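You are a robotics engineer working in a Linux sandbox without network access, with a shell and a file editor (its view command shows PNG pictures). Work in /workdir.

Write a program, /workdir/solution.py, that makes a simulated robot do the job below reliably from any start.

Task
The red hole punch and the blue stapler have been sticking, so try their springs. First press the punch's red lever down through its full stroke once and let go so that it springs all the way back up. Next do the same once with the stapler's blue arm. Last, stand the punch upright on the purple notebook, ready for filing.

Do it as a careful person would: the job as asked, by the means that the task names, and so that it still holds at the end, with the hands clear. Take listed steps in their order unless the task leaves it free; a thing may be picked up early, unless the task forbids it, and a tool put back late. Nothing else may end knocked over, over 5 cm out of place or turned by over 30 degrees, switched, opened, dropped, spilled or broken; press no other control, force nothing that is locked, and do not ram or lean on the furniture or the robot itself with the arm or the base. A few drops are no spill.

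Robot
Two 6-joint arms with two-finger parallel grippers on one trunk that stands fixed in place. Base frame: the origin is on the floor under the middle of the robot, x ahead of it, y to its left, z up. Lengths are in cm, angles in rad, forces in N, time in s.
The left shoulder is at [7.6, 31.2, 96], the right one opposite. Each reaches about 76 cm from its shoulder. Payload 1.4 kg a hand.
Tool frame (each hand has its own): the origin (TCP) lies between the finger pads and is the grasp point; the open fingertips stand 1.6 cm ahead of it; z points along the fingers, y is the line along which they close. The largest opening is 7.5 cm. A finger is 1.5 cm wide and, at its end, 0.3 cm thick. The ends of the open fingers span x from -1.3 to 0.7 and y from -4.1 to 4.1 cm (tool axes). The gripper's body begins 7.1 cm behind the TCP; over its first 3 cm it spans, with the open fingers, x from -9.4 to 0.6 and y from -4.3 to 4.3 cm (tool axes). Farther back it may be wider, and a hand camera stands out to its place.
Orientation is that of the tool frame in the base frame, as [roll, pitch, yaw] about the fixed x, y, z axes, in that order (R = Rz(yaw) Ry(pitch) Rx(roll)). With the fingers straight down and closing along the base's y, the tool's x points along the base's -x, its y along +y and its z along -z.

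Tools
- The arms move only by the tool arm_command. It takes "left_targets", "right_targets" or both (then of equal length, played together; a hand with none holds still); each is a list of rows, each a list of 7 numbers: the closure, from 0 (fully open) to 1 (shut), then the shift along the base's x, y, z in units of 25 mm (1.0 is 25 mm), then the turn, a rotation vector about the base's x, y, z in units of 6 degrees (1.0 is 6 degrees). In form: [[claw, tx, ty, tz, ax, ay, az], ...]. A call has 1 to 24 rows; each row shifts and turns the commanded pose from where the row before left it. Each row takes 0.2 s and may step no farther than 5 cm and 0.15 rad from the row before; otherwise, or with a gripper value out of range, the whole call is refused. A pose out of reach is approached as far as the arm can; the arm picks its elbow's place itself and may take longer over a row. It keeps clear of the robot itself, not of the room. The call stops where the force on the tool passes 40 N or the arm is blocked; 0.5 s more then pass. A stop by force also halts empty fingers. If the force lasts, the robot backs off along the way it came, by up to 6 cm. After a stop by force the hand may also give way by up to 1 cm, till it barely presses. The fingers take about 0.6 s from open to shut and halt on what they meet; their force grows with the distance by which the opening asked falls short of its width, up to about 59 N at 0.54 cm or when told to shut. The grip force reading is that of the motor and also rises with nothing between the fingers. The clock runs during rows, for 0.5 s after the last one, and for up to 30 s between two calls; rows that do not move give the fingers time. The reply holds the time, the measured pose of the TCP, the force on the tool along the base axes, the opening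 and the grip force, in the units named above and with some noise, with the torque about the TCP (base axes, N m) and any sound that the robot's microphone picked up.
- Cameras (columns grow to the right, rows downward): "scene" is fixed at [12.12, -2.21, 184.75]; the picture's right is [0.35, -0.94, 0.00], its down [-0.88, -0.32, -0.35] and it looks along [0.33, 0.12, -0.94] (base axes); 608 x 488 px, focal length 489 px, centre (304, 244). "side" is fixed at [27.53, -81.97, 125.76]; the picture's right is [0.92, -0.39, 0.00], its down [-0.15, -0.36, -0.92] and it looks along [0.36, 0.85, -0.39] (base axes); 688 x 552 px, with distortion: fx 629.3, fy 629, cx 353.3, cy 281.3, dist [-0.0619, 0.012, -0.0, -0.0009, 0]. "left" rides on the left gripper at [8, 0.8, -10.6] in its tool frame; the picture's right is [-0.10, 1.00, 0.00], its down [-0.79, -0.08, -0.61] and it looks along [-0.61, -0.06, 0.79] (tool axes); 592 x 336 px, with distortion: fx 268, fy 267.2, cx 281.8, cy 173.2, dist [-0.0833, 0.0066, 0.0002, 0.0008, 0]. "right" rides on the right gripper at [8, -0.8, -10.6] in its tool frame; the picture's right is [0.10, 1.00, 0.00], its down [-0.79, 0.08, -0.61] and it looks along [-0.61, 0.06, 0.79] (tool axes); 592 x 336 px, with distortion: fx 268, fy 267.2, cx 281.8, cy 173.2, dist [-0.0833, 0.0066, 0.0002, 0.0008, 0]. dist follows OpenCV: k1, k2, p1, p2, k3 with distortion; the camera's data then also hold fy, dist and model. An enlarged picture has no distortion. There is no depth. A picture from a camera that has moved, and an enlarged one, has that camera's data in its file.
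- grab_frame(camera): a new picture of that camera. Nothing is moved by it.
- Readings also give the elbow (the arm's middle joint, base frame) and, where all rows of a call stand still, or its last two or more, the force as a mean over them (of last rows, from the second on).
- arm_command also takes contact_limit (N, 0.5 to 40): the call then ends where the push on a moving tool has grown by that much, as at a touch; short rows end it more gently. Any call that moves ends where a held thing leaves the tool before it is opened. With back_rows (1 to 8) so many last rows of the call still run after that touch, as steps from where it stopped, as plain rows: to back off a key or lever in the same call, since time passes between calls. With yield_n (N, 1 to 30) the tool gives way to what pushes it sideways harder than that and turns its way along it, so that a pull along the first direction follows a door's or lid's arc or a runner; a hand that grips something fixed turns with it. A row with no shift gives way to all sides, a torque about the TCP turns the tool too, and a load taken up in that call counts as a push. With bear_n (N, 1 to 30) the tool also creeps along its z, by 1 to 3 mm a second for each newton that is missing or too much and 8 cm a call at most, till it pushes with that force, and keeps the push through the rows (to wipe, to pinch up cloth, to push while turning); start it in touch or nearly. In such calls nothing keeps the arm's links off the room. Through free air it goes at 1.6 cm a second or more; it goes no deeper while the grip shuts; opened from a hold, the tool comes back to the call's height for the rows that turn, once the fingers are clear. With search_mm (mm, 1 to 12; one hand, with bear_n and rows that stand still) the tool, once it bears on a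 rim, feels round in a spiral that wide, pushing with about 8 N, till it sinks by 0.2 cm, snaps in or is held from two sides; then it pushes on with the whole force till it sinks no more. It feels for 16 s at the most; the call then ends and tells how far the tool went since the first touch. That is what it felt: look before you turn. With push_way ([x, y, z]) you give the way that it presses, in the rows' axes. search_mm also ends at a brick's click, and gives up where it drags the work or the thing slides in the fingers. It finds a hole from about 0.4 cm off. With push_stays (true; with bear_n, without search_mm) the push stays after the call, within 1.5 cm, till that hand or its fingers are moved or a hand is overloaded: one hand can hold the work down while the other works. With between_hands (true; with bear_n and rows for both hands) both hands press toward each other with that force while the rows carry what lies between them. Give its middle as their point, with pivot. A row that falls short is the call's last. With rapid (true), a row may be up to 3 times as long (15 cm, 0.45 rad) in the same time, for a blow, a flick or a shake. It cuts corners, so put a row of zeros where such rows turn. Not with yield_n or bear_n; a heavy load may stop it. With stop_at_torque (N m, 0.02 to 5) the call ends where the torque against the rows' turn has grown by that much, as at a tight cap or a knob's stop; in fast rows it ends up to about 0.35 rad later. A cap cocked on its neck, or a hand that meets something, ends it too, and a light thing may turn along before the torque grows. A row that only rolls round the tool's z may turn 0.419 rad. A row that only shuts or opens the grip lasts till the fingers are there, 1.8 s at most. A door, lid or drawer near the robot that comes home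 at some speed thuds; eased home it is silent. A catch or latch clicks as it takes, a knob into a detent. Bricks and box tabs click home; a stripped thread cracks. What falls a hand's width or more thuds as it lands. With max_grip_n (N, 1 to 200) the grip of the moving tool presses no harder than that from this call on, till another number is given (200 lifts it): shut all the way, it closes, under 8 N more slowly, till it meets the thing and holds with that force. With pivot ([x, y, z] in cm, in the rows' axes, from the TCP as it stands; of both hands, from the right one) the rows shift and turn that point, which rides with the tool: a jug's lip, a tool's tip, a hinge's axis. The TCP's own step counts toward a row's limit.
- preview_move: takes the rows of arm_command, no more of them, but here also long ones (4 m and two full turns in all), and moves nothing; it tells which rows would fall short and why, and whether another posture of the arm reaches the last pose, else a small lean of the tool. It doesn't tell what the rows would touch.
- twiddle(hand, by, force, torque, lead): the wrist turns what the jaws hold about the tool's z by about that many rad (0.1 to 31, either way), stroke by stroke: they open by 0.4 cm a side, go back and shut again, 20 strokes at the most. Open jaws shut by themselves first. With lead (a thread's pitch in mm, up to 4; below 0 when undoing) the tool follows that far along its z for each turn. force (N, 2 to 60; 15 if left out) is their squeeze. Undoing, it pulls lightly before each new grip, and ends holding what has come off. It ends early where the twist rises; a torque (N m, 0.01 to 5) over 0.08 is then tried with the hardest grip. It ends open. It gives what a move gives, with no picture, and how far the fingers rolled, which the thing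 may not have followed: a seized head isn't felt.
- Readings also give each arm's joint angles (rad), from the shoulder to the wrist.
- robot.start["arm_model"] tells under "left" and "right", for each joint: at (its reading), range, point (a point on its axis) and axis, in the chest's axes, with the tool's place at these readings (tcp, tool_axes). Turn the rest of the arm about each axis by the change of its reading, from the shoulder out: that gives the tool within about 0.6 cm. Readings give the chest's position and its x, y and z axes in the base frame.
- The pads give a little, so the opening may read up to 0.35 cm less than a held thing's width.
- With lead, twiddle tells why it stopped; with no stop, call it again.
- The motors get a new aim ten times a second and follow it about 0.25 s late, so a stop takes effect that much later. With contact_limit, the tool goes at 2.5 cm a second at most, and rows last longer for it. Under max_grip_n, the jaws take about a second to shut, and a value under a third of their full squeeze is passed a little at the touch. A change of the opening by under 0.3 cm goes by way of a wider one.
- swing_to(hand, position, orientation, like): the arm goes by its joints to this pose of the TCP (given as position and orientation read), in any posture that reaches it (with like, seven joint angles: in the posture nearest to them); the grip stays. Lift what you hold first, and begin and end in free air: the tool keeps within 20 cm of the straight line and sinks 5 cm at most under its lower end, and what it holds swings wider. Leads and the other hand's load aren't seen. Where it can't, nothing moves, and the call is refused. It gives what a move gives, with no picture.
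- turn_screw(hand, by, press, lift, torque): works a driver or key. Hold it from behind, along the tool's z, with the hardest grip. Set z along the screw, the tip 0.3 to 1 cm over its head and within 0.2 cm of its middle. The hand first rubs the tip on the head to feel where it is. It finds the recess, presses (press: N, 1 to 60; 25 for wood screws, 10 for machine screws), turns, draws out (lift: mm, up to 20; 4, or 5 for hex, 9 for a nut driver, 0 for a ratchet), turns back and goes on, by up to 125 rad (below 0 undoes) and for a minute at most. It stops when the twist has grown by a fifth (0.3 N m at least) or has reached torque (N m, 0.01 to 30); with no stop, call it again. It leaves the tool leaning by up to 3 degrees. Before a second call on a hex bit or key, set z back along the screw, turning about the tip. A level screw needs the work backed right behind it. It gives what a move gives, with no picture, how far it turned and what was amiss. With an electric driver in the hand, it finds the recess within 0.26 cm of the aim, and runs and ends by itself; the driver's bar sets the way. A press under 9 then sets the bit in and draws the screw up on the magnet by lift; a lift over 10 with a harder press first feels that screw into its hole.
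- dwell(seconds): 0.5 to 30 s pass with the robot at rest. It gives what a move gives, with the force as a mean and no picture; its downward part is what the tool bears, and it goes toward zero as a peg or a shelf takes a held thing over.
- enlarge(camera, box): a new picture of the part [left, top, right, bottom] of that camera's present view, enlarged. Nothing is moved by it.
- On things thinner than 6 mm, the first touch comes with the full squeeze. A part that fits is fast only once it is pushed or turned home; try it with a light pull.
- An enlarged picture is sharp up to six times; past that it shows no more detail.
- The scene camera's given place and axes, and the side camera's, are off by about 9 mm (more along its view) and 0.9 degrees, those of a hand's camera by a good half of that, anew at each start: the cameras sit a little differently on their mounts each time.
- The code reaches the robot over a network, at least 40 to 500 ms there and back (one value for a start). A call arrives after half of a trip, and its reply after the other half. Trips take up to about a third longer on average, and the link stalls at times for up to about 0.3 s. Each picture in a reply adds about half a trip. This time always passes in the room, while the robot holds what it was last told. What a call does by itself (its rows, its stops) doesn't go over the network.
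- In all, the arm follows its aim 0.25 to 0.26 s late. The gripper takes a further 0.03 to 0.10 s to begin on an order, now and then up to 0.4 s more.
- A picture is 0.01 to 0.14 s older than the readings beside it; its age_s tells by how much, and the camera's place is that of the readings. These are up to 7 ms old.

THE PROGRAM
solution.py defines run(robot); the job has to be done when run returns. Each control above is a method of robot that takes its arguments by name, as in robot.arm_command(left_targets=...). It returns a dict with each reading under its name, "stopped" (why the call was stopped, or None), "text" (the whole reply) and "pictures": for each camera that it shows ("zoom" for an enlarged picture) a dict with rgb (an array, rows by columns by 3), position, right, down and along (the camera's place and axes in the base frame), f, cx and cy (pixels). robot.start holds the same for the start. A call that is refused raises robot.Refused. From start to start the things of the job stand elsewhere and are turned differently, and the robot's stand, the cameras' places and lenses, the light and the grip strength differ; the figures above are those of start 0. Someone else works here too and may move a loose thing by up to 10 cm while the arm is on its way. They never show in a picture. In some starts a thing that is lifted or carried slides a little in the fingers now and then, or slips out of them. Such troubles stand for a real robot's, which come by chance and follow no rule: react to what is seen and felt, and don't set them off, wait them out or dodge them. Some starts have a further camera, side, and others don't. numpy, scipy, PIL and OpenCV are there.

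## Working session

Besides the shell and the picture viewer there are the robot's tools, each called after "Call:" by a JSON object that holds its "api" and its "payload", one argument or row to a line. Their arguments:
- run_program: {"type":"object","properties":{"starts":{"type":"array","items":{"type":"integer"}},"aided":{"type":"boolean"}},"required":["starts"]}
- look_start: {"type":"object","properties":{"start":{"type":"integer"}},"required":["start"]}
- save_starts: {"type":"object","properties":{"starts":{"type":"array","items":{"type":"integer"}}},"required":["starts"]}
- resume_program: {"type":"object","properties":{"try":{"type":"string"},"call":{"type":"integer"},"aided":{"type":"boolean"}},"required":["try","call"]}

Start 0 reads:
clock: 0.0
left_position: [24.64, 47.58, 102.95]
left_orientation: [3.131, -0.001, -3.136]
left_wrist_force: [0.0, 0.2, 0.3]
left_torque: [0.02, -0.02, -0.02]
left_gripper_width: 7.5
left_finger_force: 0.0
left_joint angles: [-0.646, 0.08, 0.0, 1.546, 1.51, 1.58, -0.641]
left_elbow: [9.29, 32.5, 122.29]
right_position: [24.96, -11.05, 103.23]
right_orientation: [3.14, 0.002, -3.138]
right_wrist_force: [-0.6, -0.2, -1.0]
right_torque: [0.01, -0.01, 0.01]
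right_gripper_width: 7.5
right_finger_force: 0.0
right_joint angles: [0.682, 0.126, 0.0, 1.484, 1.531, 1.571, 0.679]
right_elbow: [10.09, -26.7, 122.2]
chest position: [-0.0, -0.0, 96.01]
chest axes: [[1.0, 0.0, 0.0], [0.0, 1.0, 0.0], [0.0, 0.0, 1.0]]
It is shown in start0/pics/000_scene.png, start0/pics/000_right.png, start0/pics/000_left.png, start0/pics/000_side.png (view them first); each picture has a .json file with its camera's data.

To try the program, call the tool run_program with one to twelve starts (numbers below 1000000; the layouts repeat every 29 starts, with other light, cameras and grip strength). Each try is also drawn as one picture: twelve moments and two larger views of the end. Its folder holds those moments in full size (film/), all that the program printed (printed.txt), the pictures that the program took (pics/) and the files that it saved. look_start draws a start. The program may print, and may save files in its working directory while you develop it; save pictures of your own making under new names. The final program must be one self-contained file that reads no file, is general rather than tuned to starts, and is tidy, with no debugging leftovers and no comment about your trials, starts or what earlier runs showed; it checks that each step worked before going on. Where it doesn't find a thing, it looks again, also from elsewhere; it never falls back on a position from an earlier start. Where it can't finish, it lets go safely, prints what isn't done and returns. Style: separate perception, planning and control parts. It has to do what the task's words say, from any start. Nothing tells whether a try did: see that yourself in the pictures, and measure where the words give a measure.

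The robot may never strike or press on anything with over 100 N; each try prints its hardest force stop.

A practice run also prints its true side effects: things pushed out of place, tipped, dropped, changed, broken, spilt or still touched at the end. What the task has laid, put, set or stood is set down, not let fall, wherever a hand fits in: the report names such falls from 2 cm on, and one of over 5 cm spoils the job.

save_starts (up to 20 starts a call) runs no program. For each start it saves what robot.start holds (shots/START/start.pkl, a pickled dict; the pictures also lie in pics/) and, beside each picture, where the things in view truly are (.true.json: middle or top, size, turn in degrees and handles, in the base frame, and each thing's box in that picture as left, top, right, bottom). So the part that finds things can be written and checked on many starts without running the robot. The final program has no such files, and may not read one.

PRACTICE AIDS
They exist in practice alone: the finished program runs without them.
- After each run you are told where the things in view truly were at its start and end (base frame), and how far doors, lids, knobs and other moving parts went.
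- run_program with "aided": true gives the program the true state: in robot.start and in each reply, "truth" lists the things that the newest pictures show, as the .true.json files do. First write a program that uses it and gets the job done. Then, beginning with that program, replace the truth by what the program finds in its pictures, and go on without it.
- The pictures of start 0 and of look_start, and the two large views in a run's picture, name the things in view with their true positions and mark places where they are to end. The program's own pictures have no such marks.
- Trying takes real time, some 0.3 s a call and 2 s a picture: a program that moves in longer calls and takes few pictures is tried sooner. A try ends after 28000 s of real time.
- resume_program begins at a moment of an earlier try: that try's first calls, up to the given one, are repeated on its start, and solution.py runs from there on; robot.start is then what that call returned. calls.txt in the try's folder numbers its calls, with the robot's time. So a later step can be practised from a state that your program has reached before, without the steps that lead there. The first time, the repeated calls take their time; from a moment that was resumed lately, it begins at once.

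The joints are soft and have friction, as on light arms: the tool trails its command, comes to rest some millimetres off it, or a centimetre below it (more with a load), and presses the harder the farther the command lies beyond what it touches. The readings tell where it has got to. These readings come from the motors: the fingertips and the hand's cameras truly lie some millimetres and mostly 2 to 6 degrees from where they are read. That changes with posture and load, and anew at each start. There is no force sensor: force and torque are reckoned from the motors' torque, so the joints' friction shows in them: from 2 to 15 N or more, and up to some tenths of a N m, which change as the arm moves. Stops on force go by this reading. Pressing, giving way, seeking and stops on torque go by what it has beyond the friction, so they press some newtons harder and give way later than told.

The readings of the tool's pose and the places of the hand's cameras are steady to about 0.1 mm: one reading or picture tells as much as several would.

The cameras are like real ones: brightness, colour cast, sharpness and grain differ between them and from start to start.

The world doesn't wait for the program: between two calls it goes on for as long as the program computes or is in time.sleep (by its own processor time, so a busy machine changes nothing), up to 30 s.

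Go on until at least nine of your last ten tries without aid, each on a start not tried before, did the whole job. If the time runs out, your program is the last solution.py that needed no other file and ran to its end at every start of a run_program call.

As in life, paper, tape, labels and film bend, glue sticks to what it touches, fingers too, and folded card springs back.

```bash
cd /workdir; ls -laR . | head -60; for f in start0/pics/*.json; do echo $f; cat $f; echo; done; python3 -c "import sys, numpy, scipy, cv2, PIL; print(sys.version, numpy.__version__, scipy.__version__, cv2.__version__, PIL.__version__)"; nproc; free -g
```

```text
.:
total 16
drwxr-xr-x  4 agent agent 4096 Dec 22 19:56 .
drwxr-xr-x 22 root  root  4096 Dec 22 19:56 ..
drwxr-xr-x  2 agent agent 4096 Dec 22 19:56 pics
drwxr-xr-x  3 agent agent 4096 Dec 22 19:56 start0

./pics:
total 8
drwxr-xr-x 2 agent agent 4096 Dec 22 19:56 .
drwxr-xr-x 4 agent agent 4096 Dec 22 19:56 ..

./start0:
total 12
drwxr-xr-x 3 agent agent 4096 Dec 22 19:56 .
drwxr-xr-x 4 agent agent 4096 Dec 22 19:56 ..
drwxr-xr-x 2 agent agent 4096 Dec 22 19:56 pics

./start0/pics:
total 1408
drwxr-xr-x 2 agent agent   4096 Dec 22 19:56 .
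drwxr-xr-x 3 agent agent   4096 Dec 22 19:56 ..
-rw-r--r-- 1 agent agent    273 Jan  1  1970 000_left.json
-rw-r--r-- 1 agent agent 216633 Jan  1  1970 000_left.png
-rw-r--r-- 1 agent agent    273 Jan  1  1970 000_right.json
-rw-r--r-- 1 agent agent 285754 Jan  1  1970 000_right.png
-rw-r--r-- 1 agent agent    196 Jan  1  1970 000_scene.json
-rw-r--r-- 1 agent agent 419549 Jan  1  1970 000_scene.png
-rw-r--r-- 1 agent agent    271 Jan  1  1970 000_side.json
-rw-r--r-- 1 agent agent 487993 Jan  1  1970 000_side.png
start0/pics/000_left.json
{"position": [16.77, 48.22, 113.59], "right": [0.0921, 0.9957, 0.0116], "down": [0.7886, -0.08, 0.6098], "along": [0.6081, -0.0471, -0.7925], "f": 268.0, "cx": 281.8, "cy": 173.2, "fy": 267.2, "dist": [-0.0833, 0.0066, 0.0002, 0.0008, 0], "model": "radial", "age_s": 0.014}
start0/pics/000_right.json
{"position": [16.98, -11.89, 113.78], "right": [-0.0996, 0.9951, 0.003], "down": [0.7853, 0.0767, 0.6143], "along": [0.6111, 0.0635, -0.789], "f": 268.0, "cx": 281.8, "cy": 173.2, "fy": 267.2, "dist": [-0.0833, 0.0066, 0.0002, 0.0008, 0], "model": "radial", "age_s": 0.023}
start0/pics/000_scene.json
{"position": [12.12, -2.21, 184.75], "right": [0.3471, -0.9378, 0.0], "down": [-0.8774, -0.3247, -0.3532], "along": [0.3312, 0.1226, -0.9356], "f": 489.2, "cx": 304.0, "cy": 244.0, "age_s": 0.025}
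start0/pics/000_side.json
{"position": [27.53, -81.97, 125.76], "right": [0.9216, -0.388, 0.0], "down": [-0.1502, -0.3568, -0.922], "along": [0.3578, 0.8498, -0.3872], "f": 629.3, "cx": 353.3, "cy": 281.3, "fy": 629.0, "dist": [-0.0619, 0.012, -0.0, -0.0009, 0], "model": "radial", "age_s": 0.017}
3.13.15 (main, Aug  5 2026, 12:25:43) [GCC 15.3.0] 2.3.5 1.16.1 4.12.0 12.3.0
2
               total        used        free      shared  buff/cache   available
Mem:               3           0           3           0           0           3
Swap:              0           0           0
```

View /workdir/start0/pics/000_scene.png

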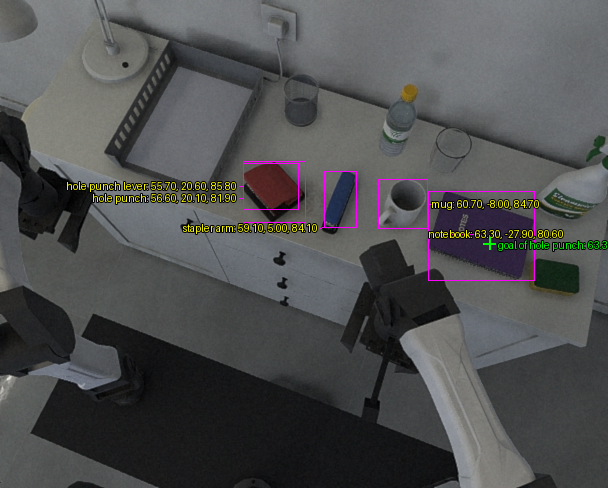

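View /workdir/start0/pics/000_side.png

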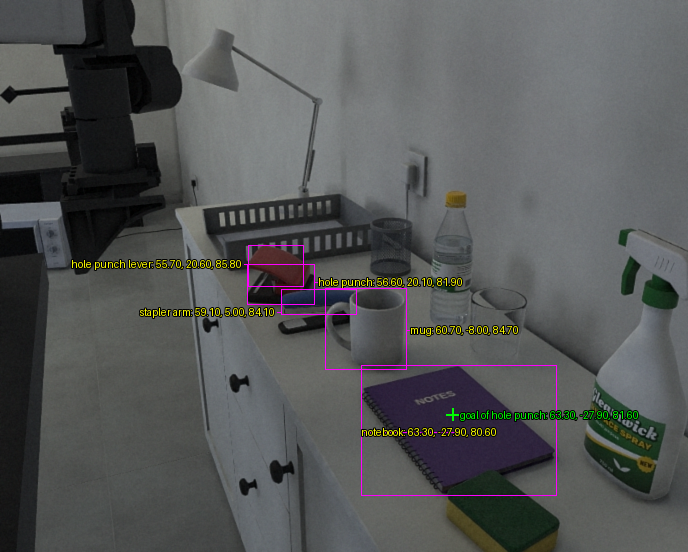

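View /workdir/start0/pics/000_right.png

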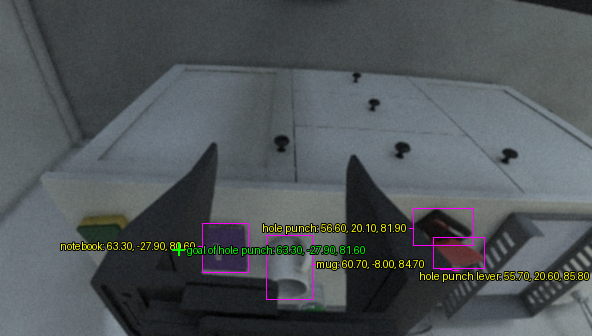

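View /workdir/start0/pics/000_left.png

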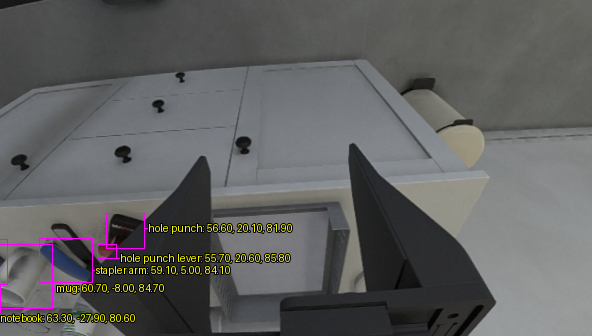

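Call:
{"api": "save_starts", "payload": {
  "starts": [0,1,2,3,4,5,6,7,8,9,10,11,12,13,14]
}}

```text
shots/0: start.pkl, pics/000_scene.true.json, pics/000_right.true.json, pics/000_left.true.json, pics/000_side.true.json
shots/1: start.pkl, pics/000_scene.true.json, pics/000_right.true.json, pics/000_left.true.json, pics/000_side.true.json
shots/2: start.pkl, pics/000_scene.true.json, pics/000_right.true.json, pics/000_left.true.json, pics/000_side.true.json
shots/3: start.pkl, pics/000_scene.true.json, pics/000_right.true.json, pics/000_left.true.json, pics/000_side.true.json
shots/4: start.pkl, pics/000_scene.true.json, pics/000_right.true.json, pics/000_left.true.json, pics/000_side.true.json
shots/5: start.pkl, pics/000_scene.true.json, pics/000_right.true.json, pics/000_left.true.json, pics/000_side.true.json
shots/6: start.pkl, pics/000_scene.true.json, pics/000_right.true.json, pics/000_left.true.json, pics/000_side.true.json
shots/7: start.pkl, pics/000_scene.true.json, pics/000_right.true.json, pics/000_left.true.json, pics/000_side.true.json
shots/8: start.pkl, pics/000_scene.true.json, pics/000_right.true.json, pics/000_left.true.json, pics/000_side.true.json
shots/9: start.pkl, pics/000_scene.true.json, pics/000_right.true.json, pics/000_left.true.json, pics/000_side.true.json
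shots/10: start.pkl, pics/000_scene.true.json, pics/000_right.true.json, pics/000_left.true.json, pics/000_side.true.json
shots/11: start.pkl, pics/000_scene.true.json, pics/000_right.true.json, pics/000_left.true.json, pics/000_side.true.json
shots/12: start.pkl, pics/000_scene.true.json, pics/000_right.true.json, pics/000_left.true.json, pics/000_side.true.json
shots/13: start.pkl, pics/000_scene.true.json, pics/000_right.true.json, pics/000_left.true.json, pics/000_side.true.json
shots/14: start.pkl, pics/000_scene.true.json, pics/000_right.true.json, pics/000_left.true.json, pics/000_side.true.json
```

```bash
cd /workdir; ls -R shots/0; cat shots/0/pics/000_scene.true.json; echo; python3 -c "
import pickle
s=pickle.load(open('shots/0/start.pkl','rb'))
for k,v in s.items():
    if k=='pictures':
        for c,p in v.items(): print(c,{a:(b if a!='rgb' else b.shape) for a,b in p.items()})
    else: print(k,repr(v))
"; pip list 2>/dev/null
```

```text
shots/0:
pics
start.pkl

shots/0/pics:
000_left.json
000_left.png
000_left.true.json
000_right.json
000_right.png
000_right.true.json
000_scene.json
000_scene.png
000_scene.true.json
000_side.json
000_side.png
000_side.true.json
{"time_s": 0.0, "things": [{"name": "hole punch lever", "centre": [55.7, 20.6, 85.8], "handles": [[53.4, 21.9, 87.2]], "moves": "turns", "axis": [-0.5, -0.87, 0.0], "pivot": [59.1, 18.7, 83.4], "now": -0.0, "shut_open": [0.0, 16.0], "box": [243, 163, 298, 209]}, {"name": "stapler arm", "centre": [59.1, 5.0, 84.1], "handles": [[55.0, 5.0, 85.6]], "moves": "turns", "axis": [0.0, -1.0, 0.0], "pivot": [64.9, 5.0, 82.4], "now": -0.0, "shut_open": [0.0, 9.0], "box": [324, 171, 356, 227]}, {"name": "hole punch", "centre": [56.6, 20.1, 81.9], "size": [11.5, 10.5, 3.8], "yaw": -120.0, "tilt": 0, "foot_top_z":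 [80.0, 83.8], "box": [243, 161, 305, 222]}, {"name": "notebook", "centre": [63.3, -27.9, 80.6], "size": [15.5, 21.0, 1.3], "yaw": 0.0, "tilt": 0, "foot_top_z": [80.0, 81.3], "box": [428, 191, 534, 280]}, {"name": "mug", "centre": [60.7, -8.0, 84.7], "size": [11.6, 7.8, 9.5], "yaw": 150.0, "tilt": 0, "foot_top_z": [80.0, 89.5], "handles": [[56.1, -5.3, 85.5]], "box": [378, 179, 427, 228]}]}
stopped None
text 'clock: 0.0\nleft_position: [24.64, 47.58, 102.95]\nleft_orientation: [3.131, -0.001, -3.136]\nleft_wrist_force: [0.0, 0.2, 0.3]\nleft_torque: [0.02, -0.02, -0.02]\nleft_gripper_width: 7.5\nleft_finger_force: 0.0\nleft_joint angles: [-0.646, 0.08, 0.0, 1.546, 1.51, 1.58, -0.641]\nleft_elbow: [9.29, 32.5, 122.29]\nright_position: [24.96, -11.05, 103.23]\nright_orientation: [3.14, 0.002, -3.138]\nright_wrist_force: [-0.6, -0.2, -1.0]\nright_torque: [0.01, -0.01, 0.01]\nright_gripper_width: 7.5\nright_finger_force: 0.0\nright_joint angles: [0.682, 0.126, 0.0, 1.484, 1.531, 1.571, 0.679]\nright_elbow: [10.09, -26.7, 122.2]\nchest position: [-0.0, -0.0, 96.01]\nchest axes: [[1.0, 0.0, 0.0], [0.0, 1.0, 0.0], [0.0, 0.0, 1.0]]'
clock 0.0
left_position [24.64, 47.58, 102.95]
left_orientation [3.131, -0.001, -3.136]
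left_wrist_force [0.0, 0.2, 0.3]
left_torque [0.02, -0.02, -0.02]
left_gripper_width 7.5
left_finger_force 0.0
left_joint angles [-0.646, 0.08, 0.0, 1.546, 1.51, 1.58, -0.641]
left_elbow [9.29, 32.5, 122.29]
right_position [24.96, -11.05, 103.23]
right_orientation [3.14, 0.002, -3.138]
right_wrist_force [-0.6, -0.2, -1.0]
right_torque [0.01, -0.01, 0.01]
right_gripper_width 7.5
right_finger_force 0.0
right_joint angles [0.682, 0.126, 0.0, 1.484, 1.531, 1.571, 0.679]
right_elbow [10.09, -26.7, 122.2]
chest position [-0.0, -0.0, 96.01]
chest axes [[1.0, 0.0, 0.0], [0.0, 1.0, 0.0], [0.0, 0.0, 1.0]]
scene {'position': array([ 12.12,  -2.21, 184.75]), 'right': array([ 0.3471, -0.9378,  0.    ]), 'down': array([-0.8774, -0.3247, -0.3532]), 'along': array([ 0.3312,  0.1226, -0.9356]), 'f': 489.2, 'cx': 304.0, 'cy': 244.0, 'age_s': 0.025, 'rgb': (488, 608, 3)}
right {'position': array([ 16.98, -11.89, 113.78]), 'right': array([-0.0996,  0.9951,  0.003 ]), 'down': array([0.7853, 0.0767, 0.6143]), 'along': array([ 0.6111,  0.0635, -0.789 ]), 'f': 268.0, 'cx': 281.8, 'cy': 173.2, 'fy': 267.2, 'dist': array([-0.0833,  0.0066,  0.0002,  0.0008,  0.    ]), 'model': 'radial', 'age_s': 0.023, 'rgb': (336, 592, 3)}
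left {'position': array([ 16.77,  48.22, 113.59]), 'right': array([0.0921, 0.9957, 0.0116]), 'down': array([ 0.7886, -0.08  ,  0.6098]), 'along': array([ 0.6081, -0.0471, -0.7925]), 'f': 268.0, 'cx': 281.8, 'cy': 173.2, 'fy': 267.2, 'dist': array([-0.0833,  0.0066,  0.0002,  0.0008,  0.    ]), 'model': 'radial', 'age_s': 0.014, 'rgb': (336, 592, 3)}
side {'position': array([ 27.53, -81.97, 125.76]), 'right': array([ 0.9216, -0.388 ,  0.    ]), 'down': array([-0.1502, -0.3568, -0.922 ]), 'along': array([ 0.3578,  0.8498, -0.3872]), 'f': 629.3, 'cx': 353.3, 'cy': 281.3, 'fy': 629.0, 'dist': array([-0.0619,  0.012 , -0.    , -0.0009,  0.    ]), 'model': 'radial', 'age_s': 0.017, 'rgb': (552, 688, 3)}
arm_model {'left': {'at': [-0.64664, 0.07976, 0.0, 1.54619, 1.51041, 1.58022, -0.64088], 'range': [[-2.58309, 3.01942], [-1.53589, 2.05949], [0.0, 0.0], [0.03491, 3.05433], [-1.53589, 1.53589], [0.03491, 3.10669], [-2.05949, 2.05949]], 'point': [[6.0, 30.0, -4.09], [7.6, 31.2, 0.0], [7.6, 31.2, 0.0], [9.28, 32.47, 26.32], [29.06, 47.41, 30.96], [32.25, 49.81, 23.58], [29.09, 47.47, 20.03]], 'axis': [[0.0, 0.0, -1.0], [-0.6025, 0.7981, 0.0], [0.0, 0.0, 0.0], [-0.6025, 0.7981, 0.0], [-0.6025, 0.7981, 0.0], [0.7981, 0.6025, 0.0052], [0.0016, -0.0106, 0.9999]], 'slides': [False, False, False, False, False, False, False], 'tcp': [24.67, 47.58, 6.93], 'tool_axes': [[-1.0, -0.0057, 0.0015], [-0.0057, 0.9999, 0.0107], [-0.0016, 0.0106, -0.9999]]}, 'right': {'at': [0.68242, 0.12549, 0.0, 1.48301, 1.52996, 1.5708, 0.67963], 'range': [[-2.58309, 3.01942], [-1.53589, 2.05949], [0.0, 0.0], [0.03491, 3.05433], [-1.53589, 1.53589], [0.03491, 3.10669], [-2.05949, 2.05949]], 'point': [[6.0, -30.0, -4.09], [7.55, -28.74, 0.0], [7.55, -28.74, 0.0], [10.11, -26.65, 26.19], [29.29, -11.07, 31.27],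 [32.37, -8.57, 23.88], [29.32, -11.05, 20.34]], 'axis': [[0.0, 0.0, 1.0], [-0.6307, 0.7761, 0.0], [0.0, 0.0, 0.0], [-0.6307, 0.7761, 0.0], [-0.6307, 0.7761, 0.0], [-0.7761, -0.6306, -0.0033], [0.0025, 0.0021, -1.0]], 'slides': [False, False, False, False, False, False, False], 'tcp': [24.95, -11.04, 7.23], 'tool_axes': [[-1.0, -0.0028, -0.0025], [-0.0028, 1.0, 0.0021], [0.0025, 0.0021, -1.0]]}}
```

```bash
cd /workdir; mkdir -p dev; cat > dev/montage.py <<'E'
import pickle,sys,numpy as np,cv2
def mont(ims,cols,w=None):
    h=max(i.shape[0] for i in ims); w=max(i.shape[1] for i in ims)
    rows=(len(ims)+cols-1)//cols
    M=np.zeros((rows*h,cols*w,3),np.uint8)
    for k,i in enumerate(ims):
        M[(k//cols)*h:(k//cols)*h+i.shape[0],(k%cols)*w:(k%cols)*w+i.shape[1]]=i
    return M
if __name__=='__main__':
    cam=sys.argv[1]; out=sys.argv[2]; ims=[]
    for s in sys.argv[3:]:
        d=pickle.load(open(f'shots/{s}/start.pkl','rb'))
        if cam not in d['pictures']: continue
        im=np.ascontiguousarray(np.asarray(d['pictures'][cam]['rgb'])[:,:,::-1])
        cv2.putText(im,s,(5,25),0,0.9,(0,255,255),2)
        ims.append(im)
    cv2.imwrite(out,mont(ims,3))
E
python3 dev/montage.py scene dev/m1.png 0 1 2 3 4 5; python3 dev/montage.py scene dev/m2.png 6 7 8 9 10 11 12 13 14
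```

```text
(no output)
```

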